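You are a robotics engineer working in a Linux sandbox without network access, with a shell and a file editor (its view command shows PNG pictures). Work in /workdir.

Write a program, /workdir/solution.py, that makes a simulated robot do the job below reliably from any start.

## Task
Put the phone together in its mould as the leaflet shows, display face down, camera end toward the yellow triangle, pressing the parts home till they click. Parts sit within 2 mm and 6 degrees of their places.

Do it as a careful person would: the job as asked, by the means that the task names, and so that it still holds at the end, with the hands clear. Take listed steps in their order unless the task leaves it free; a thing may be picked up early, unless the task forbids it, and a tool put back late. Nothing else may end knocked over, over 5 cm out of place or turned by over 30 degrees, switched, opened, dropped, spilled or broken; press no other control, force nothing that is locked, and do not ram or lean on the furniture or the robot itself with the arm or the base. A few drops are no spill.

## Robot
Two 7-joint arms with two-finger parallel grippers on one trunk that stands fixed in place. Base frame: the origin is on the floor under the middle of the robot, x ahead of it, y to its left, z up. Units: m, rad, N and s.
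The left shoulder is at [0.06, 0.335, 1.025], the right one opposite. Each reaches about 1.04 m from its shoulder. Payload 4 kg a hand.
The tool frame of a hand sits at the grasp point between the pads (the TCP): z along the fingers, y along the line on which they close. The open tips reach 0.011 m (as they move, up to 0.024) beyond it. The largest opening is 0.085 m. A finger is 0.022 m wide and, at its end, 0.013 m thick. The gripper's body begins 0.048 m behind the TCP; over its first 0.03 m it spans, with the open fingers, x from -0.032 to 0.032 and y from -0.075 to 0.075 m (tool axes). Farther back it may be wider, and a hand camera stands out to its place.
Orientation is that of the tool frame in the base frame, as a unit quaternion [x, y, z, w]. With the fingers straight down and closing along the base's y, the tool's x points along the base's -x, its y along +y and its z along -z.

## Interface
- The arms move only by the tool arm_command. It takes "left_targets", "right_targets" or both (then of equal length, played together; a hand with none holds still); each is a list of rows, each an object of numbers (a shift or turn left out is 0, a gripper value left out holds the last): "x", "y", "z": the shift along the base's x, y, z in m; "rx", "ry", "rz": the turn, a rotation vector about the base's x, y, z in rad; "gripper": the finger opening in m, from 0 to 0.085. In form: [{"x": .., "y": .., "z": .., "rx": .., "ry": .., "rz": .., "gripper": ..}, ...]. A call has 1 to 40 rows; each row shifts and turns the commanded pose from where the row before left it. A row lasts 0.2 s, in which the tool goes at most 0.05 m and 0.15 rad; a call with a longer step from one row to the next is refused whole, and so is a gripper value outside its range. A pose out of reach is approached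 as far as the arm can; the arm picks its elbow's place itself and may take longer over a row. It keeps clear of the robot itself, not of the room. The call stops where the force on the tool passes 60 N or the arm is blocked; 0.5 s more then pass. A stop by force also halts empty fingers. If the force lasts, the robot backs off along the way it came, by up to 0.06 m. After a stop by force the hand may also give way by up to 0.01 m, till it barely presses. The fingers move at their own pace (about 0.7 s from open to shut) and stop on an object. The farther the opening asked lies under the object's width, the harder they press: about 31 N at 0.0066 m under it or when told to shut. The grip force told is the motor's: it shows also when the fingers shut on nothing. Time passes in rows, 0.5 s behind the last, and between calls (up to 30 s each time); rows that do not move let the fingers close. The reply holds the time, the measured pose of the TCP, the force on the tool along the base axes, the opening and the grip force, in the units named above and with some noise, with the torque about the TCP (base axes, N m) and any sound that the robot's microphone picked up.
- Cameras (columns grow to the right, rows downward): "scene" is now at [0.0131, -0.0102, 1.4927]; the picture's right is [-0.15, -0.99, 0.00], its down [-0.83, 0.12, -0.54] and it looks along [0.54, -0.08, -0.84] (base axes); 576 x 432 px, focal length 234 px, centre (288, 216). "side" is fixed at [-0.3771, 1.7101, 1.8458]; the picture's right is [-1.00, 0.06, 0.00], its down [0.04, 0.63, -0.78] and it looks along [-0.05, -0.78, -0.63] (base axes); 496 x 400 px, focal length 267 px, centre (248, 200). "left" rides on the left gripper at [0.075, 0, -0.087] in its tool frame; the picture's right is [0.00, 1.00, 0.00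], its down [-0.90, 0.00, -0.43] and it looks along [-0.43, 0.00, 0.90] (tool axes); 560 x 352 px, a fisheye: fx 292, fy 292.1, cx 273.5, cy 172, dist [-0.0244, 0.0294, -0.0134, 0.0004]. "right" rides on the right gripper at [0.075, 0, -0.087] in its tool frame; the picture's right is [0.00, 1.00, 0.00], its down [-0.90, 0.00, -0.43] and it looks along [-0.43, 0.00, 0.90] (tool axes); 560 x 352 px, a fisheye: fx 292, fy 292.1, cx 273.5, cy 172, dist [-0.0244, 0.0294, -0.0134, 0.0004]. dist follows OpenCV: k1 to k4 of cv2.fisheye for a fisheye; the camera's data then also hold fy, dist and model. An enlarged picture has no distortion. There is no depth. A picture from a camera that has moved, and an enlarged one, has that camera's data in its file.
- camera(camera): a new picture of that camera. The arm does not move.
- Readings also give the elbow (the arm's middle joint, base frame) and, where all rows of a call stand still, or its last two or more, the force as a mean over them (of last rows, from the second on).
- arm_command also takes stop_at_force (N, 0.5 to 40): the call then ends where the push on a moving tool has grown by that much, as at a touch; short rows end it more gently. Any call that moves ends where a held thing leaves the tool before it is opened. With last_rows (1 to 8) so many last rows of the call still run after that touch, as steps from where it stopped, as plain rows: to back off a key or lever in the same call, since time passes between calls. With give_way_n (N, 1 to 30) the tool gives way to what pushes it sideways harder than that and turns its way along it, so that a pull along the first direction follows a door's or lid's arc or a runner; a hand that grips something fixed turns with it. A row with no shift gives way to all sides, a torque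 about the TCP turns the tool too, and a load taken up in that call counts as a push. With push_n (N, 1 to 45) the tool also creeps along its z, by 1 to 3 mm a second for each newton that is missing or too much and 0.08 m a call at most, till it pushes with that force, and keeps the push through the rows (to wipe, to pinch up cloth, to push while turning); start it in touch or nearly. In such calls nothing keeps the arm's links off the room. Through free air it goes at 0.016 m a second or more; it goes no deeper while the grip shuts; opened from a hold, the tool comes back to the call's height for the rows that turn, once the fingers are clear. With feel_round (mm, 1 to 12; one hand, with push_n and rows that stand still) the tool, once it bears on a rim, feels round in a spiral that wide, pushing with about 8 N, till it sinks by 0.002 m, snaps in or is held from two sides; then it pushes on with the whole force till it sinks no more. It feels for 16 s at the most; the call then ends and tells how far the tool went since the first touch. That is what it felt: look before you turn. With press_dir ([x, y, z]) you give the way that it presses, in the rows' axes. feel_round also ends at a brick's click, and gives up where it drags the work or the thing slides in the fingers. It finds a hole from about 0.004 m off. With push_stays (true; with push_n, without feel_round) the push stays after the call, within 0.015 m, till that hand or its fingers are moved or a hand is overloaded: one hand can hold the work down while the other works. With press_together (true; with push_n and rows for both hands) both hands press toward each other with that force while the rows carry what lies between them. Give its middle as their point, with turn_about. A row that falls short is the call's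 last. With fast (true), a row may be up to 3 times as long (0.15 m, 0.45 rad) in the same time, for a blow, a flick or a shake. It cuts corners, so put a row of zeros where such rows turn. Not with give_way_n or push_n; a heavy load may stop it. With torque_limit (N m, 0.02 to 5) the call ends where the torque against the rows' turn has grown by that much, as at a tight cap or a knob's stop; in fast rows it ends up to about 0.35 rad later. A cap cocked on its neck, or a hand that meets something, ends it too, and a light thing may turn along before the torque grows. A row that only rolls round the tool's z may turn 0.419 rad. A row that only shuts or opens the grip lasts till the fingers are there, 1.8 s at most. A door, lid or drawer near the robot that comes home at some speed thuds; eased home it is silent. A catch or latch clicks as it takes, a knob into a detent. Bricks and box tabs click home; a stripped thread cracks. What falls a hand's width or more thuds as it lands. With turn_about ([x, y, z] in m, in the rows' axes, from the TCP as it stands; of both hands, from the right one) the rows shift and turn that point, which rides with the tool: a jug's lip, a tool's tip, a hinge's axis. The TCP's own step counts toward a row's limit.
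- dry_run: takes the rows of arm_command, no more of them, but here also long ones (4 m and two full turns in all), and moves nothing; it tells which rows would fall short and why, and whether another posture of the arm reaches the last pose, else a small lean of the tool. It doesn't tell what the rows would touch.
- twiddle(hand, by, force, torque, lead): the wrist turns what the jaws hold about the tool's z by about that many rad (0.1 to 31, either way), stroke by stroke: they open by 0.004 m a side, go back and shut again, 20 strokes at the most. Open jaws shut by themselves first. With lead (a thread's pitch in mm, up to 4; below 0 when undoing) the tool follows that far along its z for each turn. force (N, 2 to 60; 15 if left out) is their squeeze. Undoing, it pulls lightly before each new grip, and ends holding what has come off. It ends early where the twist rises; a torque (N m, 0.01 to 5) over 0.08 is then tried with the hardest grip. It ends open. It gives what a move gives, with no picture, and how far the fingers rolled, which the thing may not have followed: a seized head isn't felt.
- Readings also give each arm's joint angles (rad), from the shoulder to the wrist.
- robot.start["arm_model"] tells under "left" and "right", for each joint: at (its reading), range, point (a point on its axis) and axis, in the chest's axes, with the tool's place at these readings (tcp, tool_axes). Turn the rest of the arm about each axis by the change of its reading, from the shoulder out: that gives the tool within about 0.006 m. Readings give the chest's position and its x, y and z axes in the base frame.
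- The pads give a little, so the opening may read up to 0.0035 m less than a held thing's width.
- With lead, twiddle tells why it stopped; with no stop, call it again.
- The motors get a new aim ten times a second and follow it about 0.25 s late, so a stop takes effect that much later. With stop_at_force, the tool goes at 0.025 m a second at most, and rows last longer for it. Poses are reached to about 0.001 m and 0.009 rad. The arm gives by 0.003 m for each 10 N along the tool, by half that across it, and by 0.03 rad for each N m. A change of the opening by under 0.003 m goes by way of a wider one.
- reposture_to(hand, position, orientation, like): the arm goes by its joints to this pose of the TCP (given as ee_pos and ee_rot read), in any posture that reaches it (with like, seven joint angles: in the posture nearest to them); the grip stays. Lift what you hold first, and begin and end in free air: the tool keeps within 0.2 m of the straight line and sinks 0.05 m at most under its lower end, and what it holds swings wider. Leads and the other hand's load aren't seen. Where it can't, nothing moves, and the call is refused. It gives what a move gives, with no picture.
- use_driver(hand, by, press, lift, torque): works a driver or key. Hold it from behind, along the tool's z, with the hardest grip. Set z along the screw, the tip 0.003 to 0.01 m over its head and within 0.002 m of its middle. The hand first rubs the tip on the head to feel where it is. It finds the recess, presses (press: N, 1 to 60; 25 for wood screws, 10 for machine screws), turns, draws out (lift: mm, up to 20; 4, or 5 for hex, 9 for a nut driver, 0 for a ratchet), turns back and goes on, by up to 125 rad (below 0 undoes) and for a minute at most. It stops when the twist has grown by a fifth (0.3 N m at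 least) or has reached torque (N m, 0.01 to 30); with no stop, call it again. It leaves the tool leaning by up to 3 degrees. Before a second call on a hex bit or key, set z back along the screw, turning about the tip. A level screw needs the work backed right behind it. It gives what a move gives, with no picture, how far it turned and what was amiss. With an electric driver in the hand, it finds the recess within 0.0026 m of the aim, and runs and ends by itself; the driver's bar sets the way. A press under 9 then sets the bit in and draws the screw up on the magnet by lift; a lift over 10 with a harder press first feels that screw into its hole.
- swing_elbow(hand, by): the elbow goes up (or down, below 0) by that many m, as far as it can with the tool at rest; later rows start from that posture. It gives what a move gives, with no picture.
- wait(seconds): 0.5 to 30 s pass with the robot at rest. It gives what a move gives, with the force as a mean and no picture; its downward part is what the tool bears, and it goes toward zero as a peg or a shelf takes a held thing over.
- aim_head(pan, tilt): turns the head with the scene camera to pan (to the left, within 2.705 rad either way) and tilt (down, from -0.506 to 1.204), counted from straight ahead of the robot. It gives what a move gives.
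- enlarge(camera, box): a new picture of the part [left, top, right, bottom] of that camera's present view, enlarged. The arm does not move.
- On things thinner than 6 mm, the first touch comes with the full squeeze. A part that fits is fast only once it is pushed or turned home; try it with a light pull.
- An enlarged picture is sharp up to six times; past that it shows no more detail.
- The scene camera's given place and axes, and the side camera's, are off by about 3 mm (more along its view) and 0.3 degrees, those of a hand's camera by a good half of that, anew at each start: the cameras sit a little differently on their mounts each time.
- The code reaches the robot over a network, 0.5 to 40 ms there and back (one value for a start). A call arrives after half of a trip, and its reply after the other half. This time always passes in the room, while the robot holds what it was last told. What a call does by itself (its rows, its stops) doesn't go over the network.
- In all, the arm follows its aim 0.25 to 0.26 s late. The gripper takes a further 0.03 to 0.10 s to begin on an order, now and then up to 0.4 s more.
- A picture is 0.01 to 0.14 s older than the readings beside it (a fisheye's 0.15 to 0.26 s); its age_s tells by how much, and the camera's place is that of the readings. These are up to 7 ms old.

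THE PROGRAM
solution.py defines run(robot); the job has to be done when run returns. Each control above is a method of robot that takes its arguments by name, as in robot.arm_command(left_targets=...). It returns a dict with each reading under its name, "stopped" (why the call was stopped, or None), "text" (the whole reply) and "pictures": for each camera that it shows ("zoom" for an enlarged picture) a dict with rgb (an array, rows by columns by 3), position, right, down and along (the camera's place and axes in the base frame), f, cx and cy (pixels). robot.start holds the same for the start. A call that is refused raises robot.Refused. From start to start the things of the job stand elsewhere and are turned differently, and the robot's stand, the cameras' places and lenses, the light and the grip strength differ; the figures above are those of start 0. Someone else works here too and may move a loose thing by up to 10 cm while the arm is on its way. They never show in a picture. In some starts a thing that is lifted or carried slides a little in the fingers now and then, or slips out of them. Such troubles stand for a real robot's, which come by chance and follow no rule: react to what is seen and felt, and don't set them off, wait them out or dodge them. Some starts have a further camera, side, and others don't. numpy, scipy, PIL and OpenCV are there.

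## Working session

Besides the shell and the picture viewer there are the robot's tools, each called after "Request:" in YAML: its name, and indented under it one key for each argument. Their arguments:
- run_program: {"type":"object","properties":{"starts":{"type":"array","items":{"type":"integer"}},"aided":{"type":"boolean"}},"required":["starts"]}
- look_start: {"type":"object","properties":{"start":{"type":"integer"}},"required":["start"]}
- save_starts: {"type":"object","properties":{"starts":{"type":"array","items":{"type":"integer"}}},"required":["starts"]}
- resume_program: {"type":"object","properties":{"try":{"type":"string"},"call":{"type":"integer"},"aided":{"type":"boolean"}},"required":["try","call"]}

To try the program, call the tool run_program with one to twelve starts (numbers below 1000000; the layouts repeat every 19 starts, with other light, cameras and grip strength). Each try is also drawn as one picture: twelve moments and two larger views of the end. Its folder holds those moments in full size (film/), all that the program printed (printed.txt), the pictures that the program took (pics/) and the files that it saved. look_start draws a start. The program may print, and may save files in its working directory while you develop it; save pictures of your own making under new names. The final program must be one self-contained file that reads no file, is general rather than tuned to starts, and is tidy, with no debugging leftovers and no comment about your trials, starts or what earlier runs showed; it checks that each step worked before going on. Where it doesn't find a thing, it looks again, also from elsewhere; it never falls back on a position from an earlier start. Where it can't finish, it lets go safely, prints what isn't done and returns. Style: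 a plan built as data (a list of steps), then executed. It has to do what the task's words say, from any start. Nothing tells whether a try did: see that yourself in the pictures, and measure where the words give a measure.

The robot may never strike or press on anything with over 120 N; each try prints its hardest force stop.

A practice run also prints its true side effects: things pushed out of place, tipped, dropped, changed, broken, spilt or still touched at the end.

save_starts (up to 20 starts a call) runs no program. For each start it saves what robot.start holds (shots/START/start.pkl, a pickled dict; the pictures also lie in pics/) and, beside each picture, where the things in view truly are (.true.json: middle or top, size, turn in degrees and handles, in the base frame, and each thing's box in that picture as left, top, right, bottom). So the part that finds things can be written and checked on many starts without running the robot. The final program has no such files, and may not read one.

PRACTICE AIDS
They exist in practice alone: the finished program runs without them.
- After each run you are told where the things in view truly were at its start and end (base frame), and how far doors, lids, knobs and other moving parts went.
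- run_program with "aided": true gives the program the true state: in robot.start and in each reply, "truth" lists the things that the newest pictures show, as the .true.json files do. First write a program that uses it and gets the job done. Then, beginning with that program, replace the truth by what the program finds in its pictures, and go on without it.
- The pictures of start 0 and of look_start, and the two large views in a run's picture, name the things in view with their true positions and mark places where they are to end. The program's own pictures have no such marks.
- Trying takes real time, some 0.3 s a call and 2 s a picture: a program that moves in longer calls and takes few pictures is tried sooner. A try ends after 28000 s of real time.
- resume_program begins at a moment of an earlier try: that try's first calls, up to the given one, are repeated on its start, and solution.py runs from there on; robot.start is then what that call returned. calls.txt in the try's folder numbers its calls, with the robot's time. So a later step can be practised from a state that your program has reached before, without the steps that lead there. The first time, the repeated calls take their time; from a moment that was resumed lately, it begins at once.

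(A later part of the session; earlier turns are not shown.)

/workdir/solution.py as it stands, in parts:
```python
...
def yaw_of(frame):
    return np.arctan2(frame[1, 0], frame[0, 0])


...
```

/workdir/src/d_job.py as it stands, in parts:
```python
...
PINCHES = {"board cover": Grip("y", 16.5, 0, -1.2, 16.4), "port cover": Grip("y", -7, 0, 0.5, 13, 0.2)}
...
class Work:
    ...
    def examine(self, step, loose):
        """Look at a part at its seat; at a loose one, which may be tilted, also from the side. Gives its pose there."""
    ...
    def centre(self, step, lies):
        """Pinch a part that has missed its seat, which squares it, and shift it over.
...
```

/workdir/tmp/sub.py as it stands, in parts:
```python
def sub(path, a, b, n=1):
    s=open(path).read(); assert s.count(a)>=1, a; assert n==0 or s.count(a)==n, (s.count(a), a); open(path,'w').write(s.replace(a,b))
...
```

```bash
cd /workdir && awk '/== trial/{f=1} f' runs/059_start0/log.txt | grep -v "ov[0-9]\|score\|route\|tri z" | sed 's/  */ /g' | cut -c1-170 | tail -42; awk '/== 8 vib/{f=1} /== done vib/{f=0} f' runs/059_start0/log.txt | grep -v "ov[0-9]\|score\|route\|tri z" | sed 's/  */ /g' | cut -c1-170
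```

```text
 [489] centre(18): CENTRED
 [495] examine(6): LIES [-0.21 -0.29 1.22] deg [-1.16 -0.72 1.6 ]
R port cover [0.2 0.5 1.2] [ 0.1 -0. -6.2] c0p0 -> [-0.2 -0.3 1.2] [-1.2 -0.7 1.6] c0p0 [(array([ 7., -54., 8.]), -89.0, 0)]
 [500] settle(3): 0.0 miss [ 0.03 0.15 -0.21] [ 3. -5. -3.] tips [ 11.67 -54.31 8.97] w=17.1 gf=0.1 F=[ 0. -0.5 -0.3]
 [501] grip(1): tips [ 11.68 -53.61 8.92] w=13.3 gf=15.0 F=[ 0. -0.7 0.9]
 [504] settle(2): 0.0 miss [ 0.1 -0.19 0.01] [-0. 1. 0.] tips [ 11.48 -53.93 8.71] w=13.3 gf=14.9 F=[-0.1 0.6 0.8]
 [505] grip(1): tips [ 11.38 -53.93 8.71] w=14.4 gf=0.1 F=[-0.3 -0.3 -0.7]
 [506] centre(11): CENTRED
 [512] examine(6): LIES [-0.57 -0.07 1.58] deg [-0.59 0.44 7.79]
 [517] settle(3): 0.0 miss [-0.03 -0.05 -0.38] [-4. -2. -3.] tips [ 10.77 -53.54 9.53] w=16.5 gf=0.1 F=[0.2 0.3 0. ]
 [518] grip(1): tips [ 10.78 -53.54 9.49] w=13.3 gf=16.3 F=[-0.6 0.5 -0.4]
 [520] arm_command ['heard: snap']
 [520] settle(1): 0.0 miss [ 0.57 -0.19 0.4 ] [1. 2. 5.] tips [ 11.24 -54.66 8.71] w=13.3 gf=16.4 F=[ 0.1 -0.3 0.3]
 [521] grip(1): tips [ 11.24 -54.56 8.62] w=14.2 gf=0.0 F=[ 0. 0.3 -0.2]
 [522] centre(10): CENTRED
 [528] examine(6): LIES [-0.08 0.17 0.23] deg [-0.23 0.12 -0.43]
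R port cover [-0.6 -0.1 1.6] [-0.6 0.4 7.8] c0p0 -> [-0.1 0.2 0.2] [-0.2 0.1 -0.4] c1p0 [(array([ 7., -55., 7.]), -92.0, 0)]
 [533] settle(3): 0.0 miss [-0.09 -0.15 -0.28] [1. 0. 0.] tips [ 11.23 -54.46 8.75] w=16.5 gf=0.1 F=[-0.3 0.9 -0.2]
 [534] grip(1): tips [ 11.24 -54.36 8.71] w=12.9 gf=16.0 F=[-0.1 -0.7 0.4]
 [535] arm_command ['heard: pop']
 [537] settle(2): 0.0 miss [-0.11 -0.08 -0.28] [-0. -4. 1.] tips [ 11.38 -54.78 8.71] w=12.9 gf=16.4 F=[ 0.6 -0.1 1.2]
 [538] grip(1): tips [ 11.48 -55.38 8.42] w=15.1 gf=0.1 F=[-0.3 0.6 -0.1]
 [539] centre(11): CENTRED
 [542] grip(1): tips [ 7.57 -54.97 21.24] w=0.0 gf=25.6 F=[-0.5 0.1 0. ]
 [549] settle(6): 0.0 miss [-0.43 -0.28 0.36] [-2. 0. 4.] tips [ 7.42 -54.03 11.74] w=0.0 gf=25.2 F=[-0.2 -0.2 0.2]
 [552] arm_command ['heard: snap']
 [552] bear(3): clicks 2 10.6/0 9.3/0 8.4/4 tips [ 7.02 -53.33 8.44] w=0.0 gf=20.8 F=[-0.6 -1.2 3.6]
 [553] arm_command ['heard: pop']
 [553] press(14): PROUD -0.59
 [559] examine(6): LIES [ 0.25 0.42 -0.2 ] deg [ 1.4 -0.15 -3.46]
 [570] settle(9): 0.0 miss [-0.34 -0.12 -0.27] [-1. 0. 3.] tips [ 11.55 -54.44 8.75] w=16.9 gf=0.0 F=[-0.4 0.1 0.7]
 [571] grip(1): tips [ 11.46 -54.54 8.6 ] w=12.7 gf=15.2 F=[-0.1 -0.2 -0.8]
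 [573] arm_command ['heard: snap']
 [573] settle(1): 0.0 miss [-0.5 0.33 -0.29] [ 3. -5. -3.] tips [ 11.78 -54.04 8.72] w=12.7 gf=15.8 F=[-0.7 0.8 1.6]
 [574] grip(1): tips [ 12.17 -54.01 8.43] w=14.6 gf=0.1 F=[-0.5 -0.3 -0.9]
 [575] centre(16): CENTRED
 [578] grip(1): tips [ 8.17 -54.68 19.84] w=0.0 gf=25.4 F=[ 0.1 0. -0.8]
 [581] settle(2): 0.0 miss [ 0.21 -0.29 -0.14] [-4. -6. -1.] tips [ 7.37 -54.67 12.24] w=0.0 gf=25.3 F=[-0.4 -0.4 0.6]
 [590] bear(9): clicks 3 11.2/0 10.0/0 9.2/-0 9.0/2 8.8/5 8.7/6 8.4/9 8.4/8 8.2/13 tips [ 6.92 -54.27 8.24] w=0.0 gf=21.1 F=[-1. -2.1 13.2]
 [591] press(16): PROUD -0.60
 [594] examine(3): LIES [0.17 0.16 0. ] deg [-0.01 -0.09 0.29]
R fasten [0.2 0.2 0. ] [0. 0. 0.3] c3p2 [(array([ 7., -54., 7.]), -91.0, 0)]
== 8 vibration motor (call 215)
 [223] find(8): FOUND roll 0.0 spin 0.0 [205.94 12.58 -5. ] [-0. 0. -4.55]
 [223] ways(0): WAYS 4.2 b3.5 x [0. 0. 0.4 9.2 0. 5. ] tilt 0.00 | 3.0 b6.2 x [-0. 0. -2. 9.2 0. 5. ] tilt 0.00 | 3.0 b5.9 y [-0. 0. -2. 9.2 0. 5. ] tilt 0.00
 [228] settle(3): 0.0 miss [-0.31 0.17 0.27] [-2. 0. 3.] tips [206.11 12.9 1.18] w=17.3 gf=0.0 F=[-0.6 -0.1 0.4]
 [233] settle(4): 0.0 miss [ 0.24 0.42 -0.33] [ 4. 2. -1.] tips [206.36 12.34 -4.22] w=17.3 gf=0.1 F=[0.9 0. 0.1]
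 [234] grip(1): tips [206.36 12.24 -4.17] w=9.5 gf=22.1 F=[-0.5 0.5 0.7]
 [ 70. 36.]] [ 22.31 -43.54]
 [244] drop_of(0): 1.72
 [250] settle(5): 0.0 miss [-0.16 -0.27 -0.18] [ 6. -0. -0.] tips [ 22.5 -43.51 6.23] w=9.5 gf=22.2 F=[ 0.4 -0.2 -1.1]
 [252] drop_of(0): 1.73
 [254] settle(2): 0.0 miss [0.02 0.2 0.13] [-4. -1. 2.] tips [ 22.75 -43.8 5.93] w=9.5 gf=22.4 F=[ 0.8 -0.2 0. ]
 [257] grip(1): tips [ 22.65 -43.7 6.02] w=11.1 gf=0.1 F=[ 0.3 -0.4 -0.8]
 [261] grip(1): tips [ 22.49 -42.61 20.04] w=0.0 gf=24.9 F=[-0.5 -0.6 0.5]
 [265] settle(3): 0.0 miss [-0.44 0.43 -0.04] [ 4. 2. -0.] tips [ 22.95 -42.85 10.74] w=0.0 gf=24.9 F=[-0.4 -0.3 0.7]
 [270] bear(5): clicks 0 9.5/-0 8.3/-0 7.2/2 7.0/5 6.9/7 tips [ 22.65 -43.6 6.94] w=0.0 gf=20.8 F=[-3.5 -0.7 7.1]
 [271] press(13): PROUD -0.62
 [274] examine(3): LIES [ 0.18 0.29 -0. ] deg [-0.21 0.05 -0.02]
 TRUTH [('vibration motor', [0.462, -0.038, 0.764], -61.0, 0, [0.762, 0.766])]
```

```bash
cd /workdir; ls; wc -l src/*.py; cat build.sh; ls runs | tail -20
```

```text
body.py
build.sh
exp1.py
lib0.py
pics
runs
shots
solution.py
src
start0
tmp
  232 src/a_models.py
  296 src/b_vision.py
  245 src/c_arm.py
  932 src/d_job.py
  144 src/dev.py
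 1849 total
#!/bin/bash
# build.sh final | build.sh dev [first last resume_dir]
cd /workdir
cat src/a_models.py src/b_vision.py src/c_arm.py src/d_job.py > solution.py
if [ "$1" = dev ]; then
  printf '\nFIRST, LAST, RESUME = %s, %s, "%s"\n' "${2:-0}" "${3:-99}" "${4:+/workdir/runs/$4}" >> solution.py
  cat src/dev.py >> solution.py
fi
python3 -c "import ast;ast.parse(open('solution.py').read())" && wc -l solution.py
054_start0
054_start2
055_start38
055_start39
055_start40
055_start42
055_start43
055_start44
056_start39
056_start44
057_start45
057_start46
057_start47
057_start48
057_start49
057_start50
058_start0
058_start2
059_start0
059_start2
```

```bash
cd /workdir; cat src/d_job.py
```

```text
# ------------------------------------------------------------------ the plan

# A grip or a press names a place on the part (x, y) and whether the fingers close along its x or its y.
# A grip adds the height of the fingertips over the part's underside, the width between the pads and
# how much wider they come down; one that leans holds the part by the pads' lowest corners.
Grip = namedtuple("Grip", "along x y tip width lean gap", defaults=[0, 5])
Press = namedtuple("Press", "along x y lean", defaults=[0])
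Way = namedtuple("Way", "worth bite grip tool opening")
Shove = namedtuple("Shove", "worth start shift grazing goal")
Guess = namedtuple("Guess", "score step hand view pose ground")


class Step(namedtuple("Step", "part host seat symmetry grip catch force press roll spin", defaults=[0, 0])):
    """One part of the leaflet, which goes onto its host at a seat given in the mould's frame.

    Symmetry counts the turns at which it looks the same, 0 if it is round. One that clicks rests on its catch,
    that much over its seat, till it is pressed with the force. Roll and spin tell how a part that has fallen lies.
    """

    @property
    def shape(self):
        turn = rigid(turn=(self.roll, 0, 0)) @ pose(yaw=self.spin)
        return tumbled(SHAPES[self.part], turn) if self.roll else SHAPES[self.part]

    def tumbles(self):
        """A small part on its back and on those sides that can bear it, each with the grip that turns it over."""
        half_x, half_y = bounds(self.shape)[-1, :2]
        if min(half_x, half_y) > 15:
            return
        on_its_back = (np.pi, int(half_y > 2 * half_x))      # a strip is rolled about its length
        for roll, quarter in [on_its_back] + [(np.pi / 2, k) for k in range(4 // (self.symmetry or 4))]:
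            lying = self._replace(roll=roll, spin=quarter * np.pi / 2, symmetry=self.symmetry if roll == np.pi else 1)
            half_width, half_length, height = bounds(lying.shape)[-1]
            if half_length > 0.108 * height:
                yield lying._replace(grip=Grip("x", 0, 0, max(height / 2 - 6, 0), 2 * half_width, LEAN))


PLAN = [
    Step("display", "mould", seat=(0, 0, 0), symmetry=1,
         grip=Grip("x", 0, 0, -2, 60), catch=0, force=6, press=Press("x", 0, 0)),
    Step("middle frame", "display", seat=(0, 0, 2.5), symmetry=1,
         grip=Grip("x", 0, 0, -2, 60), catch=1.2, force=14, press=Press("x", 0, -7)),
    Step("selfie camera", "middle frame", seat=(14.5, 56, 3.5), symmetry=4,
         grip=Grip("x", 0, 0, 0.2, 10), catch=0, force=7, press=Press("x", 0, 0)),
    Step("earpiece", "middle frame", seat=(0, 56, 3.5), symmetry=2,
         grip=Grip("y", -3, 0, 0.6, 10), catch=0, force=7, press=Press("y", -3, 0)),
    Step("main board", "middle frame", seat=(0, 36.75, 3.5), symmetry=1,
         grip=Grip("x", 0, -1, -2.4, 54), catch=1.2, force=9, press=Press("y", 2, 0)),
    Step("wide camera", "main board", seat=(-4.9, 38.9, 4.8), symmetry=4,
         grip=Grip("x", 0, 0, -0.3, 9.8), catch=1.2, force=7, press=Press("y", 0, 0)),
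    Step("main camera", "main board", seat=(-18.8, 38.9, 4.6), symmetry=4,
         grip=Grip("y", -3.2, 0, 0.2, 12.8), catch=1.2, force=7, press=Press("y", -3, 0)),
    Step("board cover", "main board", seat=(15.1, 40.2, 5.8), symmetry=1,
         grip=Grip("y", 0.5, 0, -1.2, 16.4), catch=1.2, force=7, press=Press("y", 0.5, 0)),
    Step("vibration motor", "middle frame", seat=(22.3, -44, 3.5), symmetry=0,
         grip=Grip("x", 0, 0, 0.4, 9.2), catch=0, force=7, press=Press("x", 0, 0)),
    Step("charging board", "middle frame", seat=(7.2, -50.1, 3.9), symmetry=1,
         grip=Grip("x", 0, -10.5, 0.8, 8.8, gap=2.5), catch=1.2, force=9, press=Press("x", 0, -5)),
    Step("loudspeaker", "middle frame", seat=(-12.2, -50.1, 3.9), symmetry=1,
         grip=Grip("y", 0, 0, 1, 21.4), catch=1.2, force=9, press=Press("y", 0, 0)),
    Step("port cover", "charging board", seat=(7.2, -54.4, 4.8), symmetry=2,
         grip=Grip("y", 1.5, 0, 0.5, 13), catch=1.2, force=9, press=Press("x", 0, 0)),
    Step("battery", "middle frame", seat=(0, -7.4, 3.9), symmetry=1,
         grip=Grip("x", 0, 0, 0.8, 44), catch=1.2, force=10, press=Press("x", -5, 0)),
    Step("link cable", "middle frame", seat=(9.85, -7.5, 5.8), symmetry=1,
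         grip=Grip("x", 0, 0, -0.8, 11), catch=1.2, force=9, press=Press("x", 0, 0)),
    Step("back", "middle frame", seat=(0, 0, 3.5), symmetry=1,
         grip=Grip("x", 0, 0, 2, 60), catch=1.2, force=25, press=Press("x", 0, 0)),
    Step("lens cover", "back", seat=(-12.35, 38.9, 10.4), symmetry=1,
         grip=Grip("y", 0, 0, -1.2, 18), catch=1.2, force=9, press=Press("y", 0, 0)),
]
SEATS = {"mould": (0, 0, 0), **{step.part: step.seat for step in PLAN}}

BENCH = 758      # rough height of the mould's bed, to aim the first looks
STAND = -5       # the parts' stands, over the bed
MAT_TOP = -13
TABLE = slab(2000, 2000, -18, WOOD)
LEVELS = (STAND, MAT_TOP, height_of(TABLE))
BRINK = -115     # no part is pushed farther toward the table's edge
GROUNDS = (MAT, WOOD, METAL, FLOOR, TEAL)
TRIES = 12       # for each part
ROUNDS = 5       # of pressing and centring in each try
CLEAR = 24       # the fingertips cross the bench this high over the bed
SQUEEZE = 4      # the fingers are sent this far inside a part's width
BITE = 1.95      # the pads ride over an edge that reaches less far up them
LEAN = 0.72      # of a grip with the pads' corners
GIVE = 0.02      # how far the pads sink into what they touch, for each newton

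# Further grips to take a part with, and those that turn it at a seat where neighbours bar the usual one.
SPARE_GRIPS = {"charging board": [Grip("y", x, -7.8, 0.6, 7.1, gap=2) for x in (-8, -4, 0, 4, 8)]}
PINCHES = {"board cover": Grip("y", 16.5, 0, -1.2, 16.4), "port cover": Grip("y", -7, 0, 0.5, 13, 0.2)}

# The looks at the mould: quarter turns round it, lean from the vertical, aim along its y, and distance.
MOULD_LOOKS = ((0, 0.45, 0, 215), (0, 0.8, 10, 215), (0, 0.55, 50, 150), (1, 0.55, 50, 150),
               (1, 0.75, -30, 215), (1, 0.3, 0, 260), (1.6, 0.55, 0, 180))


# ------------------------------------------------------------------ the work


def better(plain, other, margin):
    """The plainer of two fits, unless the other is clearly better."""
    return other if other.support > plain.support + margin else plain


def locate(view, shape, guess, span, turn, ground=MAT):
    """Find a level shape near a guess in one view. Gives how well its colours match, and the fit of its edges."""
    score, frame = candidates(view, shape, guess[:3, 3], span, yaw_range(shape, yaw_of(guess), turn), ground)[0]
    frame = sweep([view], shape, frame, (1.6, 1.6, 0, 0, 0, 1.4))
    return score, refine([view], shape, frame, (2, 2, 0, 0, 0, 2))


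def merit(located):
    score, fit = located[:2]
    return score + fit.support


def likeliest(lyings, overviews, span, yaw, turn, grounds, count):
    """The places in the overviews that look most like a part that lies in one of these ways."""
    found = [Guess(score, lying, hand, view, frame, ground)
             for lying, (hand, point, view), ground in itertools.product(lyings, overviews, grounds)
             for yaws in [yaw_range(lying.shape, yaw, min(turn, np.pi / (lying.symmetry or 100)))]
             for score, frame in candidates(view, lying.shape, point, span, yaws, ground, count)]
    places = []
    for guess in sorted(found, key=lambda guess: -guess.score):
        if guess.score > 0.3 and all(np.linalg.norm((guess.pose - other.pose)[:2, 3]) > 12 for other in places):
            places.append(guess)
    return places[:count]


def check_identity(step, view, frame, ground):
    """Make sure that a view shows no other part better, nor this part lying another way."""
    own_merit = merit(locate(view, step.shape, frame, 4, 0.1, ground))
    own, = (other for other in PLAN if other.part == step.part)
    favour = 0.05 if own.shape[0].colour == MIRROR else 0.2     # for lying face up
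    rivals = [(other, favour * (bool(other.roll) - bool(step.roll))) for other in (own, *own.tumbles())
              if (other.roll, other.spin) != (step.roll, step.spin)]
    if own_merit < 1.4 or step.roll:
        rivals += [(other, 0.3 * (not step.roll)) for other in PLAN
                   if other is not own and 0.6 < radius_of(other.shape) / radius_of(step.shape) < 1.7]
    for other, margin in rivals:
        if merit(locate(view, other.shape, frame, 6, np.pi, ground)) > max(own_merit + margin, 1.35):
            raise Trouble(f"what was seen is the {other.part}" + " fallen over" * bool(other.roll))


def triangulate(views, frames, shape):
    """Lift or lower the poses that two views found on one level till they meet. Gives the pose and the gap left."""
    tops = [carry(frame, (0, 0, height_of(shape) / 2)) for frame in frames]
    slopes = [(top - view.camera[:3, 3]) / (top - view.camera[:3, 3])[2] for top, view in zip(tops, views)]
    apart = slopes[0] - slopes[1]
    lift = (tops[1] - tops[0])[:2] @ apart[:2] / (apart @ apart)
    return pose(*slopes[1] * lift) @ frames[1], np.linalg.norm((tops[1] - tops[0] - lift * apart)[:2])


def headroom(things, tool, width, opening):
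    """How far a tool has to rise for its fingers, at any gap from width to opening, to clear these things."""
    side = PAD_WIDTH / 2 + 0.3
    profile = ([(-side, up) for up in (36, 22, 12, 5)] + [(x, 0) for x in np.linspace(-side, side, 5)]
               + [(side, up) for up in (5, 12, 22, 36)])
    faces = [carry(tool, [(x, sign * y, tip_reach(width) - back - up)
                          for x, up in strip for y in (width / 2 - 0.4, opening / 2 + depth)])
             for sign in (-1, 1) for depth, back in ((PAD_DEPTH, 0), (BODY_DEPTH, BODY_BACK))
             for strip in zip(profile, profile[1:])]
    return max(highest(things, face) + 0.5 - face[:, 2].min() for face in faces)


def bite_of(flanks, tool, grip):
    """How far up the pads a part reaches, on the side where it reaches less."""
    x, y, z = carry(inverse(tool), flanks).T
    between = abs(x) < PAD_WIDTH / 2 - (0.1 if grip.lean else 2)
    return min(np.max(tip_reach(grip.width) - z, where=between & (abs(y - sign * grip.width / 2) < 1.6), initial=0)
               for sign in (-1, 1))


def other_grips(flanks):
    """Grips all along the sides of a part, given by points on its edges."""
    for along, across, lengthwise in (("x", 0, 1), ("y", 1, 0)):
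        first, last = flanks[:, lengthwise].min() - 5, flanks[:, lengthwise].max() + 5
        for offset in np.linspace(first, last, 1 + 2 * int((last - first) / 6)):
            between = flanks[np.abs(flanks[:, lengthwise] - offset) < 9]
            low, high = between[:, across].min(), between[:, across].max()
            place = np.roll(((low + high) / 2, offset), across)
            for lean in (0, LEAN, -LEAN) if first + 7 < offset < last - 7 else (0,):
                if high - low < 78:
                    yield Grip(along, *place, between[:, 2].min() - 2, high - low, lean)


def likeness(tool, other):
    """How much a grip that failed speaks against another: a little if it leans alike, more if it is the same."""
    same = np.abs(tool - other)[:3, :3].max() < 0.3 and np.linalg.norm((tool - other)[:2, 3]) < 7
    return 0.3 * (tool[:3, 2] @ other[:3, 2] > 0.95) + 0.5 * same


def patch(half_x, half_y):
    """Points spread over a level rectangle round the origin."""
    lines = [np.linspace(-half, half, 3 + int(half)) for half in (half_x, half_y)]
    return at_height(list(itertools.product(*lines)), 0)


class Relief:
    """The heights of the things on the bench, and how a part moves over them."""

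    def __init__(self, things):
        self.heights = np.zeros((1001, 1001), np.float32)
        for thing in sorted(things, key=lambda p: p.high):
            fill(self.heights, thing.outline + 500, float(thing.high))

    def under(self, points):
        columns, rows = np.clip(np.round(points[:, :2]).astype(int) + 500, 0, 1000).T
        return self.heights[rows, columns]

    def under_fingers(self, frame):
        """How low the shut fingertips can go at a place."""
        return max(self.under(carry(frame, patch(depth + 0.5, PAD_WIDTH / 2 + 1))).max() - back
                   for depth, back in ((PAD_DEPTH, 0), (BODY_DEPTH, BODY_BACK)))

    def pushed(self, shape, lies, heading):
        """Where a part rests after each 4 mm for which a flat face pushes and squares it, till it meets something."""
        underside = patch(*bounds(shape, -0.5)[-1, :2])
        inner = (np.abs(underside) <= bounds(shape, -np.clip(radius_of(shape) / 20, 0.4, 3.5))[-1]).all(1)
        stride, swing = carry(pose(yaw=heading), (4, 0, 0)), 3 / radius_of(shape)
        step_up, touching = 2.5, len(underside)
        while lies[1, 3] > BRINK:
            points = carry(lies, underside)
            ground = self.under(points)
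            met = ground - points[:, 2] > step_up
            if met[inner].sum() > touching or met.mean() > 0.2:
                return
            levers = at_height(points[~met, :2] - lies[:2, 3], 1)
            dx, dy, z = linprog((0, 0, 1), -levers, -ground[~met], bounds=((-1, 1), (-1, 1), (None, None))).x
            tilt = rigid((*lies[:2, 3], z), np.arctan((dy, -dx, 0)))
            yield tilt @ pose(yaw=yaw_of(lies))
            step_up, touching = 1.2 + max(stride @ (dx, dy, 0), 0), met[inner].sum()
            turn = np.clip(wrap(heading - yaw_of(lies), np.pi / 2), -swing, swing)
            lies = pose(*stride) @ tilt @ pose(yaw=yaw_of(lies) + turn)


def route(start, goal, stops, toll):
    """The stops on the cheapest way between two points, where toll(points) is the price of a millimetre there."""
    nodes = np.vstack([start, goal, *stops])
    legs = nodes[None] - nodes[:, None]
    price = sum(toll(nodes[:, None] + share * legs) for share in np.linspace(0.02, 0.98, 25)) / 25
    before = shortest_path(price * np.linalg.norm(legs, axis=-1) + 20, indices=0, return_predecessors=True)[1]
    way = [before[1]]
    while way[0]:
        way.insert(0, before[way[0]])
    return nodes[way[1:]]


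class Work:
    """What is known of the bench, and the things that the hands do on it."""

    def __init__(self, robot):
        self.robot = robot
        self.hands = [Hand(robot, "left"), Hand(robot, "right")]
        self.hand = self.hands[0]
        self.moulds, self.grains = {}, {}        # for each hand: the mould's pose, and the way that the kit points
        self.homes, self.mats = {}, []           # where the parts wait, in the mould's frame
        self.built = ["mould"]
        self.play = {"mould": np.eye(4)}         # how far each part that is in lies off its place
        self.last_seen = self.lying = None       # where the present part is, and on which side
        self.taken = self.held = None            # the step with the grip in use, and the part's pose in the hand
        self.failed = []                         # the tool's poses at grips that did not hold
< truncated lines 264-646 >
...nds(step.shape))[:, 2])
        for lift, stride in ((4, 2), (self.level - lowest - 4, 8)):
            if self.latched:
                self.put_down(step)
                raise Trouble("it has clicked home between the fingers")
            hand.move(raised(hand.tool, lift), stride=stride)
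        self.in_hand(step)
        self.failed.pop()

    def transport(self, step, target):
        """Bring the held part to a pose of the tool, going round the parts that wait rather than over them."""
        hand, shape = self.hand, step.shape
        start, goal = ((inverse(self.mould) @ tool @ self.held)[:2, 3] for tool in (hand.tool, target))
        above = raised(target, max(self.level - carry(target, (0, 0, tip_reach(step.grip.width)))[2], 0))
        near = [(inverse(home), bounds(SHAPES[name])[-1, :2] + bounds(shape, 9)[-1, :2])
                for name, home in self.waiting(step).items() if home[0, 3] * hand.side < 0]

        def at(point):
            return pose(*self.mould[:3, :2] @ (point - goal)) @ above

        def toll(points):
            return 1 + 8 * sum((np.abs(points @ to[:2, :2].T + to[:2, 3]) < size).all(-1) for to, size in near)

        corners = np.array([start, goal] + [home[:2, 3] for home in self.homes.values() if home[0, 3] * hand.side < 0])
        grid = itertools.product(*(np.arange(low, high, 12) for low, high in zip(corners.min(0), corners.max(0))))
        for point in route(start, goal, [point for point in grid if hand.reaches(at(point))], toll):
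            hand.move(at(point), stride=25)
        hand.travel(target, self.level, stride=25)

    def put_back(self, step):
        """Set the held part on its stand, or on the mat if it has fallen over."""
        hand, home = self.hand, self.home_of(step)
        self.transport(step, raised(home, 18) @ inverse(self.unrolled(step)))
        self.in_hand(step)
        target = raised(home, 0.8) @ inverse(self.unrolled(step))
        hand.feel(raised(target, 1.5), 3, 2.5)
        hand.settle(target, 0.5, 0.02)
        hand.grip(hand.opening + 3)
        self.last_seen, self.held, self.failed = home, None, []
        hand.move(raised(hand.tool, 9), stride=3)

    def turn_over(self, step):
        """Swing the hand till the held part shows its face, or tips onto it, and let it go over the mat."""
        hand, spot = self.hand, self.home_of(step)
        lean = min(step.roll - LEAN, 1.22)
        above = upright(spot @ pose(0, 10, 60, np.pi), step.grip.width)
        target = upright(spot @ pose(0, 10, 0, np.pi) @ rigid(turn=(-lean, 0, 0)), step.grip.width)
        undersides = [carry(target, [(-49, 0, -76), (-PAD_WIDTH / 2, 0, tip_reach(step.grip.width))])[:, 2] - (15, 0),
                      carry(target @ self.held, bounds(step.shape))[:, 2]]
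        target = raised(target, spot[2, 3] + 3 - np.concatenate(undersides).min())
        hand.travel(above, self.level + 25, stride=25)
        hand.move(raised(target, 25), stride=25)
        hand.feel(target, 4, 3)
        hand.grip(hand.opening + 6)
        self.last_seen, self.held = spot, None
        hand.move(raised(hand.tool, 35), stride=8)
        hand.move(above)
        hand.unwind()

    def put_down(self, step):
        """Set the held part on whatever is below it."""
        self.hand.feel(raised(self.hand.tool, -45), 3, 2.5)
        self.hand.grip(max(self.hand.opening, step.grip.width) + 4)

    def let_go(self):
        """After trouble: set a part that is still held down, and lift the hand clear."""
        hand = self.hand
        for set_down in (self.put_back, self.put_down):
            hand.rest()
            if self.held is not None:
                self.last_seen = hand.tool @ self.held
                if hand.holds:
                    with suppress(Trouble):
                        set_down(self.taken)
        self.held = None
        for opening in (None, hand.opening + 5):        # a slip may be told late, which stops one of these lifts
            with suppress(Trouble):
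                hand.move(raised(hand.tool, max(self.level - hand.tips[2], 5)), opening, 8)

    def in_hand(self, step, around=()):
        """Measure how the held part sits between the fingers. Gives the view."""
        hand, shape = self.hand, step.shape
        view = hand.look(carry(hand.tool @ self.held, bounds(shape, 16)))
        axes, frame = [0, 1, 2, 3, 4, 5] if step.grip.along == "x" else [1, 0, 2, 4, 3, 5], view.tool @ self.held
        slack = np.take((0.4, 0.4, 0.03, 0.03, 0.3, 0.002 * radius_of(shape)), axes)
        fit = refine([view], shape, frame, slack, around)
        slid = sweep([view], shape, frame, np.take((0.8, 8, 0, 0, 2.8, 0), axes), around)
        if not np.allclose(slid, frame):
            fit = better(fit, refine([view], shape, slid, slack, around), 0.1)
        if fit.support > 0.45:
            self.held = inverse(view.tool) @ fit.pose
        elif not hand.holds:
            raise Trouble("it is not between the fingers")
        return view

    def register(self, step, view, frame):
        """Measure where a part's host lies in a view, leaving out the pixels that the part covers."""
        shape, seat, hidden = step.shape, SEATS[step.host], view.hidden.copy()
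        view.hide(bounds(shape, 0.3), frame)
        around, start = self.scene(seat, step.host), self.mould @ self.play[step.host] @ pose(*seat)
        fit = refine([view], SHAPES[step.host], sweep([view], SHAPES[step.host], start, (1.2, 1.2, 0, 0, 0, 0), around),
                     (0.5, 0.5, 0, 0, 0, 0.3), around)
        view.hidden = hidden
        play = inverse(self.mould) @ fit.pose @ inverse(pose(*seat))
        if fit.support > 0.45 and np.abs(carry(play, seat) - seat).max() < 2.3:
            self.play[step.host] = play

    def unrolled(self, step):
        """The held part's pose, were it not rolled between the pads; it falls level as they open."""
        across = np.eye(3)["xy".index(step.grip.along)]
        rolled = self.held[:3, :3] @ across
        return self.held @ rigid(turn=np.cross(across, self.held[2, :3]) * -rolled[2])

    def drop_of(self, step):
        """How high over its seat a part has to be let go."""
        tool = pose(*step.seat) @ inverse(self.unrolled(step))
        return max(headroom(self.scene(), tool, step.grip.width, step.grip.width + 2), step.catch + 0.6)

    def lay(self, step):
        """Carry the held part over its seat, line it up by sight, lower it and let go."""
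        hand, height, spare, clicks = self.hand, 9, 0, self.hand.clicks
        within = 0.45 if step.host == "mould" else 0.22

        def over():
            return raised(self.seat_of(step), height) @ inverse(self.unrolled(step))

        self.transport(step, over())
        for attempt in range(5):
            view = self.in_hand(step, self.scene(np.add(step.seat, (0, 0, height))))
            self.register(step, view, view.tool @ self.held)
            if attempt and np.abs(hand.miss(over())[0][:2]).max() < within + 0.05 * attempt:
                break
            spare += 0.6 * hand.rubs
            height = self.drop_of(step) + spare
            if not attempt or hand.rubs:
                hand.move(raised(over(), 3 if hand.rubs else 2), stride=4)
            hand.settle(over(), within, max(within / radius_of(step.shape), 0.0035))
            if hand.clicks > clicks:
                break
        hand.grip(step.grip.width + 1.5)
        self.last_seen, self.held = self.seat_of(step), None
        hand.move(raised(hand.tool, 9), stride=3)

    def examine(self, step, loose):
        """Look at a part at its seat; at a loose one, which may be tilted, also from the side. Gives its pose there."""
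        hand, shape, around, views = self.hand, step.shape, self.scene(step.seat), []
        opening, turn = step.grip.width + 24, bool(step.symmetry)
        above = self.fingers_at(step.grip, height_of(shape) + 14, opening, self.seat_of(step))
        for viewpoint in (self.beside(above, self.seat_of(step), hand.side), above) if loose else (above,):
            hand.travel(viewpoint, self.mould[2, 3] + 14, opening)
            views.append(hand.look(carry(self.seat_of(step), bounds(shape, 16))))
        frame = self.seat_of(step)
        if loose:
            frame = sweep(views, shape, raised(frame, 1.4), (4, 4, 1.6, 1.4, 1.4, 1.4 * turn), around, 0.8)
        spans = (0.8, 0.8, 0.8, 0.7, 0.7, 0.7 * turn) if loose else (3, 3, 0, 0, 0, 2.1 * turn)
        frame = sweep(views, shape, frame, spans, around)
        self.register(step, views[-1], frame)
        fit = refine(views, shape, frame, (1, 1, 1, 1, 1, turn) if loose else (1, 1, 0.02, 0.1, 0.1, turn), around)
        if fit.support < 0.4:
            raise Trouble("it does not lie at its seat")
        return inverse(self.seat_of(step)) @ fit.pose

    def centre(self, step, lies):
        """Pinch a part that has missed its seat, which squares it, and shift it over.

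        One that hangs on a rib is taken a little beyond the middle, toward its low side, so that it drops in.
        Pads that reach only an end of a part cannot square it, so they take it as it lies and turn it.
        """
        hand, grip, seat = self.hand, PINCHES.get(step.part, step.grip), self.seat_of(step)
        across = np.eye(3)["xy".index(grip.along)]
        along = np.array([1, 1, 0]) - across
        aim = np.append(-0.4 * np.sign(lies[2, :2]) * (np.abs(lies[2, :2]) > 0.06), 0)
        turn = yaw_of(lies) * (grip is not step.grip)
        opening = grip.width + 3 + 2 * abs((lies[:3, 3] - aim) @ across) + PAD_WIDTH * abs(yaw_of(lies) - turn)
        pinch = seat @ pose(*aim * across + lies[:3, 3] * along, turn)
        target = self.fingers_at(grip, lies[2, 3] + grip.tip, grip.width, pinch)
        rise = headroom(self.scene(), inverse(self.mould) @ target, grip.width + 2 * bool(turn), opening)
        target = raised(target, max(rise, 0))
        hand.travel(raised(target, 10), self.mould[2, 3] + 16, opening)
        hand.feel(raised(target, 1), 4)
        hand.settle(target, 0.25, 0.012)
        hand.grip(grip.width - SQUEEZE * (1 if turn else 0.5))
        shift = seat[:3, :3] @ ((aim - lies[:3, 3]) * along)
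        if turn:
            target = pinch @ pose(yaw=-turn) @ inverse(pinch) @ target
            hand.feel(target, 1)
        if aim @ along:
            hand.drag(shift)
        elif turn or np.linalg.norm(shift) > 0.3:
            hand.settle(pose(*shift) @ target, 0.22, 0.012)
        hand.grip(grip.width + 1.5)
        hand.move(raised(hand.tool, 9), stride=3)

    def press(self, step, force):
        """Press on a part's seat with the shut fingertips. Gives how proud the part still stands."""
        hand, spot, seat = self.hand, step.press, self.seat_of(step)
        pads = carry(pose(spot.x, spot.y, 0, np.pi / 2 * (spot.along == "y")),
                     at_height(outline(-PAD_DEPTH, PAD_DEPTH, -PAD_WIDTH / 2, PAD_WIDTH / 2), 0))
        top = max(highest(step.shape, pads), highest(self.scene(step.seat), pads))
        target = self.fingers_at(spot, top, 0, seat)
        hand.travel(raised(target, 12), seat[2, 3] + top + 12, 0)
        hand.grip(0)
        if hand.feel(raised(target, 3.2), 4, 3):
            hand.settle(raised(target, 3), 0.6, 0.02)
        hand.bear(force, 6, 1.3)
        proud = hand.tips[2] + GIVE * hand.push - seat[2, 3] - top
        hand.move(raised(hand.tool, 12), stride=3)
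        return proud

    def fasten(self, step):
        """Press a part home till height, sight and sound agree that it is. Gives its play at the seat."""
        for attempt in range(ROUNDS):
            proud = self.press(step, step.force + min(attempt, 2))
            silent = bool(step.catch) and not self.latched
            loose = proud > 0.7 or silent and (attempt < 2 or proud > 0.3)
            lies = self.examine(step, loose)
            shift, turn = np.hypot(*lies[:2, 3]), abs(yaw_of(lies))
            leeway = 1.2 if self.latched and attempt > 1 else 1
            if not loose and shift < 1.3 * leeway and turn < 0.075 * leeway:
                return pose(*lies[:2, 3], 0, yaw_of(lies))
            if not loose or shift > 0.45 or turn > 0.03 or tilt_of(lies) > 0.06:
                self.centre(step, lies)
        raise Trouble("it does not go home")

    # one step of the plan

    def at_seat(self, step, frame):
        """Whether a part lies so near its seat that pinching and pressing should bring it home."""
        lies = inverse(self.seat_of(step)) @ frame
        askew = abs(yaw_of(lies)) * radius_of(step.shape) * bool(step.symmetry)
        return np.hypot(*lies[:2, 3]) < 3 and lies[2, 3] < 3 and askew < 2

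    def bring(self, step, frame):
        """Lay a part on its seat or, if it lies badly, make it lie better. Gives whether it is at its seat."""
        self.listen_anew()
        lying, way = self.lying, self.ways(self.lying, frame)[0]
        if way.worth < 0.3 and self.make_room(lying, frame, way.worth):
            return False
        self.pick(lying._replace(grip=way.grip), frame, way)
        if way.grip is not lying.grip or tilt_of(frame) > 0.25:
            self.put_back(self.taken)
            return False
        if lying.roll:
            self.turn_over(lying)
            self.lying = step
            return False
        self.lay(step)
        return True

    def install(self, step):
        """Find a part, bring it to its seat and press it home. After any trouble, look anew where it lies."""
        self.last_seen, self.lying, self.failed, stuck = None, step, [], False
        self.listen_anew()
        for attempt in range(TRIES):
            frame = self.find(step)
            lies = inverse(self.mould) @ frame
            if step.part not in self.homes or not attempt and abs(lies[2, 3] - STAND) < 1 and tilt_of(lies) < 0.05:
                self.homes[step.part] = levelled(lies)
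            try:
                if stuck and not self.latched or self.lying.roll or not self.at_seat(step, frame):
                    stuck = False
                    if not self.bring(step, frame):
                        continue
                stuck = True
                seated = self.seat_of(step) @ self.fasten(step)
            except Trouble as trouble:
                print(f"{step.part}: {trouble}")
                self.let_go()
            else:
                self.play[step.part] = inverse(self.mould) @ seated @ inverse(pose(*step.seat))
                self.built.append(step.part)
                return
        raise Trouble(f"the {step.part} could not be put in")


def run(robot):
    work = Work(robot)
    try:
        work.prepare()
        for step in PLAN:
            work.install(step)
    except (Trouble, robot.Refused) as trouble:
        print(f"Stopped: {trouble}.")
    with suppress(Trouble):
        work.hand.park()
    missing = [step.part for step in PLAN if step.part not in work.built]
    print("Not put in: " + ", ".join(missing) if missing else "The phone is put together.")
```

```bash
cd /workdir; cat > tmp/p63.py <<'EOF'
import sys
sys.path.insert(0, "tmp")
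from sub import *
sub(D, '''        """Press a part home till height, sight and sound agree that it is. Gives its play at the seat."""
''', '''        """Press a part home till height, sight and sound agree that it is. Gives its play at the seat."""
        if step.part in PINCHES and not self.latched:       # these would click in askew, too
            lies = self.examine(step, True)
            if abs(yaw_of(lies)) > 0.065:
                self.centre(step, lies)
''')
EOF
python3 tmp/p63.py && ./build.sh final && python3 tmp/lint.py; awk 'length>120' solution.py; cp -r src tmp/src_v15; cp solution.py tmp/final_v15.py; sed -n 262,460p src/d_job.py
```

```text
1709 solution.py
unused top []
View unused methods []
Trouble unused methods []
Hand unused methods []
Step unused methods []
Relief unused methods []
Work unused methods []
unread attrs set()
        self.taken = self.held = None            # the step with the grip in use, and the part's pose in the hand
        self.failed = []                         # the tool's poses at grips that did not hold

    @property
    def mould(self):
        return self.moulds[self.hand.name]

    @property
    def level(self):
        return self.mould[2, 3] + CLEAR

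    @property
    def latched(self):
        """Whether the present part was heard to click in, so that lifting it would lift the phone."""
        return sum(hand.clicks - hand.pops for hand in self.hands) > 0

    def listen_anew(self):
        for hand in self.hands:
            hand.clicks = hand.pops = 0

    def use(self, hand):
        if hand is not self.hand:
            self.hand.park()
            self.hand = hand

    def scene(self, origin=(0, 0, 0), without=None):
        """The mould with what is built so far, counted from a place in it."""
        return [p for name in self.built if name != without
                for p in moved(SHAPES[name], pose(*np.subtract(SEATS[name], origin)))]

    def waiting(self, step):
        """The other parts that still lie on their stands, with their poses in the mould's frame."""
        return {name: home for name, home in self.homes.items() if name != step.part and name not in self.built}

    def clutter(self, step):
        """All that stands on the bench but this part, in the mould's frame."""
        return (TABLE + self.mats + self.scene()
                + [p for name, home in self.homes.items() for p in moved(stand_of(SHAPES[name]), home)]
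                + [p for name, home in self.waiting(step).items() for p in moved(SHAPES[name], home)])

    def home_of(self, step):
        """Where a part is set down: on its stand or, if it has fallen over, where its mat has most room."""
        if not step.roll:
            return self.mould @ self.homes[step.part]
        mat = np.float32(max(self.mats, key=lambda p: -self.hand.side * p.outline[0, 0]).outline)
        things = [np.float32(p.outline) for p in self.clutter(step) if p.high > MAT_TOP]
        rim = list(itertools.product(*((-half, 0, half) for half in bounds(step.shape)[-1, :2])))

        def room(spot):
            wrist = carry(self.mould, (spot[0], spot[1] - 260, 100))
            cramped = np.linalg.norm(wrist - self.hand.shoulder) < 310
            far = not self.hand.reaches(upright(self.mould @ pose(*spot, 40), 0))
            ends = [(spot[0] + x, spot[1] + y) for x, y in rim]
            inside = min(cv2.pointPolygonTest(mat, end, True) for end in ends)
            beside = -max(cv2.pointPolygonTest(thing, end, True) for thing in things for end in ends)
            return min(inside, beside) - 100 * (cramped or far)

        spots = itertools.product(*(np.arange(low, high, 8.0) for low, high in zip(mat.min(0), mat.max(0))))
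        return self.mould @ pose(*max(spots, key=room), MAT_TOP)

    def seat_of(self, step):
        """Where a part belongs, given how the part that takes it lies."""
        return self.mould @ self.play[step.host] @ pose(*step.seat)

    def fingers_at(self, place, z, opening, *frames, flips=(0, np.pi)):
        """The tool's pose at a place on a part. It leans or turns round as it must to reach the part at all frames."""
        turn = self.hand.side * np.pi / 2 * (place.along == "y")
        corner = pose(y=np.sign(place.lean) * PAD_WIDTH / 2)
        for flip, lean in itertools.product(flips, [place.lean] if place.lean else LEANS):
            leaning = pose(place.x, place.y, z, turn) @ rigid(turn=(lean, 0, 0)) @ corner
            grasp = upright(leaning @ pose(yaw=flip), opening)
            if all(self.hand.reaches(frame @ grasp) for frame in frames):
                return frames[0] @ grasp
        raise Trouble("the arm does not reach there")

    def beside(self, tool, frame, side):
        """A second viewpoint on a part: on that side of the first, unless the other is easier to reach."""
        sides = [tool @ pose(-45, 55 * sign, -20) for sign in (side, -side)]
        if not self.hand.reaches(sides[0]):
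            sides.sort(key=lambda other: np.linalg.norm(other[:3, 3] - self.hand.shoulder))
        return self.hand.reachable(sides[0], frame[:3, 3])

    # finding the mould

    def prepare(self):
        for hand in self.hands:
            hand.unwind()
        for guess in self.mould_guesses():
            try:
                overviews = []
                for hand in self.hands:
                    self.use(hand)
                    guess = self.moulds[hand.name] = self.measure_mould(guess)
                    overviews += self.survey_board()
                return self.map_parts(overviews)
            except Trouble as trouble:
                print("mould:", trouble)
        raise Trouble("the mould was not found")

    def mould_guesses(self):
        shape = SHAPES["mould"]
        for pan in (0, 0.4, -0.4):
            self.robot.aim_head(pan=pan, tilt=0.94)
            rows, columns = self.robot.start["pictures"]["scene"]["rgb"].shape[:2]
            box = [int(size * share) for share in (0.34, 0.66) for size in (columns, rows)]
            picture = self.robot.enlarge(camera="scene", box=box)["pictures"]["zoom"]
            view = View(picture, camera_pose(picture))
            middle = view.camera[:3, 3] + view.camera[:3, 2] * (BENCH - view.camera[2, 3]) / view.camera[2, 2]
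            for _, guess in candidates(view, shape, middle, 260, yaw_range(shape, -np.pi / 2, 0.7), WOOD, 2):
                yield guess

    def measure_mould(self, guess):
        """Touch the bed for its height, then fit the mould and the camera's seat on the hand to several views."""
        hand, shape, views, fits = self.hand, SHAPES["mould"], [], []
        for quarters, lean, y, distance in MOULD_LOOKS:
            heading = yaw_of(guess) + quarters * hand.side * np.pi / 2
            hand.aim(carry(guess, (0, y, 0)), heading, lean, distance, guess[2, 3] + 30)
            views.append(hand.look(carry(guess, outline(-40, 40, -75, 95) @ np.eye(2, 3))))
            if not fits:
                guess = self.touch_bed(locate(views[0], shape, guess, 30, 0.12, WOOD)[1])
            fits.append(locate(views[-1], shape, guess, 15, 0.06, WOOD)[1])
            guess = fits[0].pose
        corners, mount = bounds(shape) * 0.6, MOUNT

        def apply(numbers):
            return shaken(mount, numbers[:6], 150), shaken(guess, (*numbers[6:8], 0, 0, 0, numbers[8]), 70)

        def seen_at(numbers):
            seat, mould = apply(numbers)
            return [inverse(view.tool @ seat) @ mould for view in views]

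        def misses(numbers):
            gaps = [(view.pixels(carry(seen, corners)) - view.project(corners, fit.pose)).ravel() * fit.support
                    for view, fit, seen in zip(views, fits, seen_at(numbers))]
            return np.concatenate(gaps + [numbers[:6]])

        mount, guess = apply(least_squares(misses, np.zeros(9), loss="soft_l1", f_scale=2).x)
        for reaches in ((2, 1.5, 1), (1, 0.7, 0.5, 0.4)):
            for view in views:
                view.camera = view.tool @ mount
            numbers, support = align(views, [visible_edges(view, shape, guess) for view in views], seen_at,
                                     (1.5, 1.5, 1.5, 0.6, 0.6, 0.6, 5, 5, 5), reaches)
            mount, guess = apply(numbers)
        if support < 0.55:
            raise Trouble("its edges do not fit the pictures")
        hand.mount = mount
        return guess

    def touch_bed(self, fit):
        if fit.support < 0.35:
            raise Trouble("it is not where it seemed to be")
        hand = self.hand
        hand.travel(upright(raised(fit.pose, 20), 0), fit.pose[2, 3] + 30, 0)
        if hand.feel(upright(raised(fit.pose, -12), 0), 1, 3):
            raise Trouble("its bed was not felt")
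        heights = []
        for force in (4, 6, 8):
            hand.bear(force, 3, 1.1)
            hand.rest()
            heights.append(hand.tips[2] + GIVE * hand.push)
        return raised(fit.pose, np.mean(heights) - fit.pose[2, 3])

    # finding a part

    def survey(self, points, turn=0):
        """Overviews of the bench round those of these points that the hand can look at."""
        hand, overviews = self.hand, []
        for point in points:
            with suppress(Trouble):
                hand.aim(point, yaw_of(self.mould) + turn * hand.side, 0.45, 270, self.level + 40)
                overviews.append((hand, point, hand.look(point + at_height(outline(-105, 105, -105, 105), 0))))
        return overviews

    def beside_mould(self, *places):
        """Points on the hand's own side of the mould."""
        return [carry(self.mould, (-out * self.hand.side, y, STAND)) for out, y in places]

    def survey_board(self):
        return self.survey(self.beside_mould((145, -45), (145, 85)))

    def map_parts(self, overviews):
        """Note where each part waits, and from that where the mats lie."""
        for step in PLAN:
            found = [(*locate(guess.view, step.shape, guess.pose, 4, 0.1), guess.hand)
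                     for guess in likeliest([step], overviews, 110, yaw_of(self.mould), 0.25, [MAT], 2)]
            for _, fit, hand in sorted(found, key=merit):
                self.homes[step.part] = inverse(self.moulds[hand.name]) @ fit.pose
        for hand in self.hands:
            homes = {name: home for name, home in self.homes.items() if home[0, 3] * hand.side < 0}
            self.mats += mat_of(homes) if homes else []

    def guesses(self, step):
        """Where and how a part may lie: first as it was, then ever farther away."""
        yaw, tumbles = yaw_of(self.mould), list(step.tumbles())
        if self.last_seen is None and step.part in self.homes:
            hand = self.hands[int(self.homes[step.part][0, 3] > 0)]
            yield Guess(1, step, hand, None, self.moulds[hand.name] @ self.homes[step.part], MAT)
        for turn in (0, 1.3) if self.last_seen is not None else ():
            near = self.survey([np.append(self.last_seen[:2, 3], self.mould[2, 3] + STAND)], turn)
```

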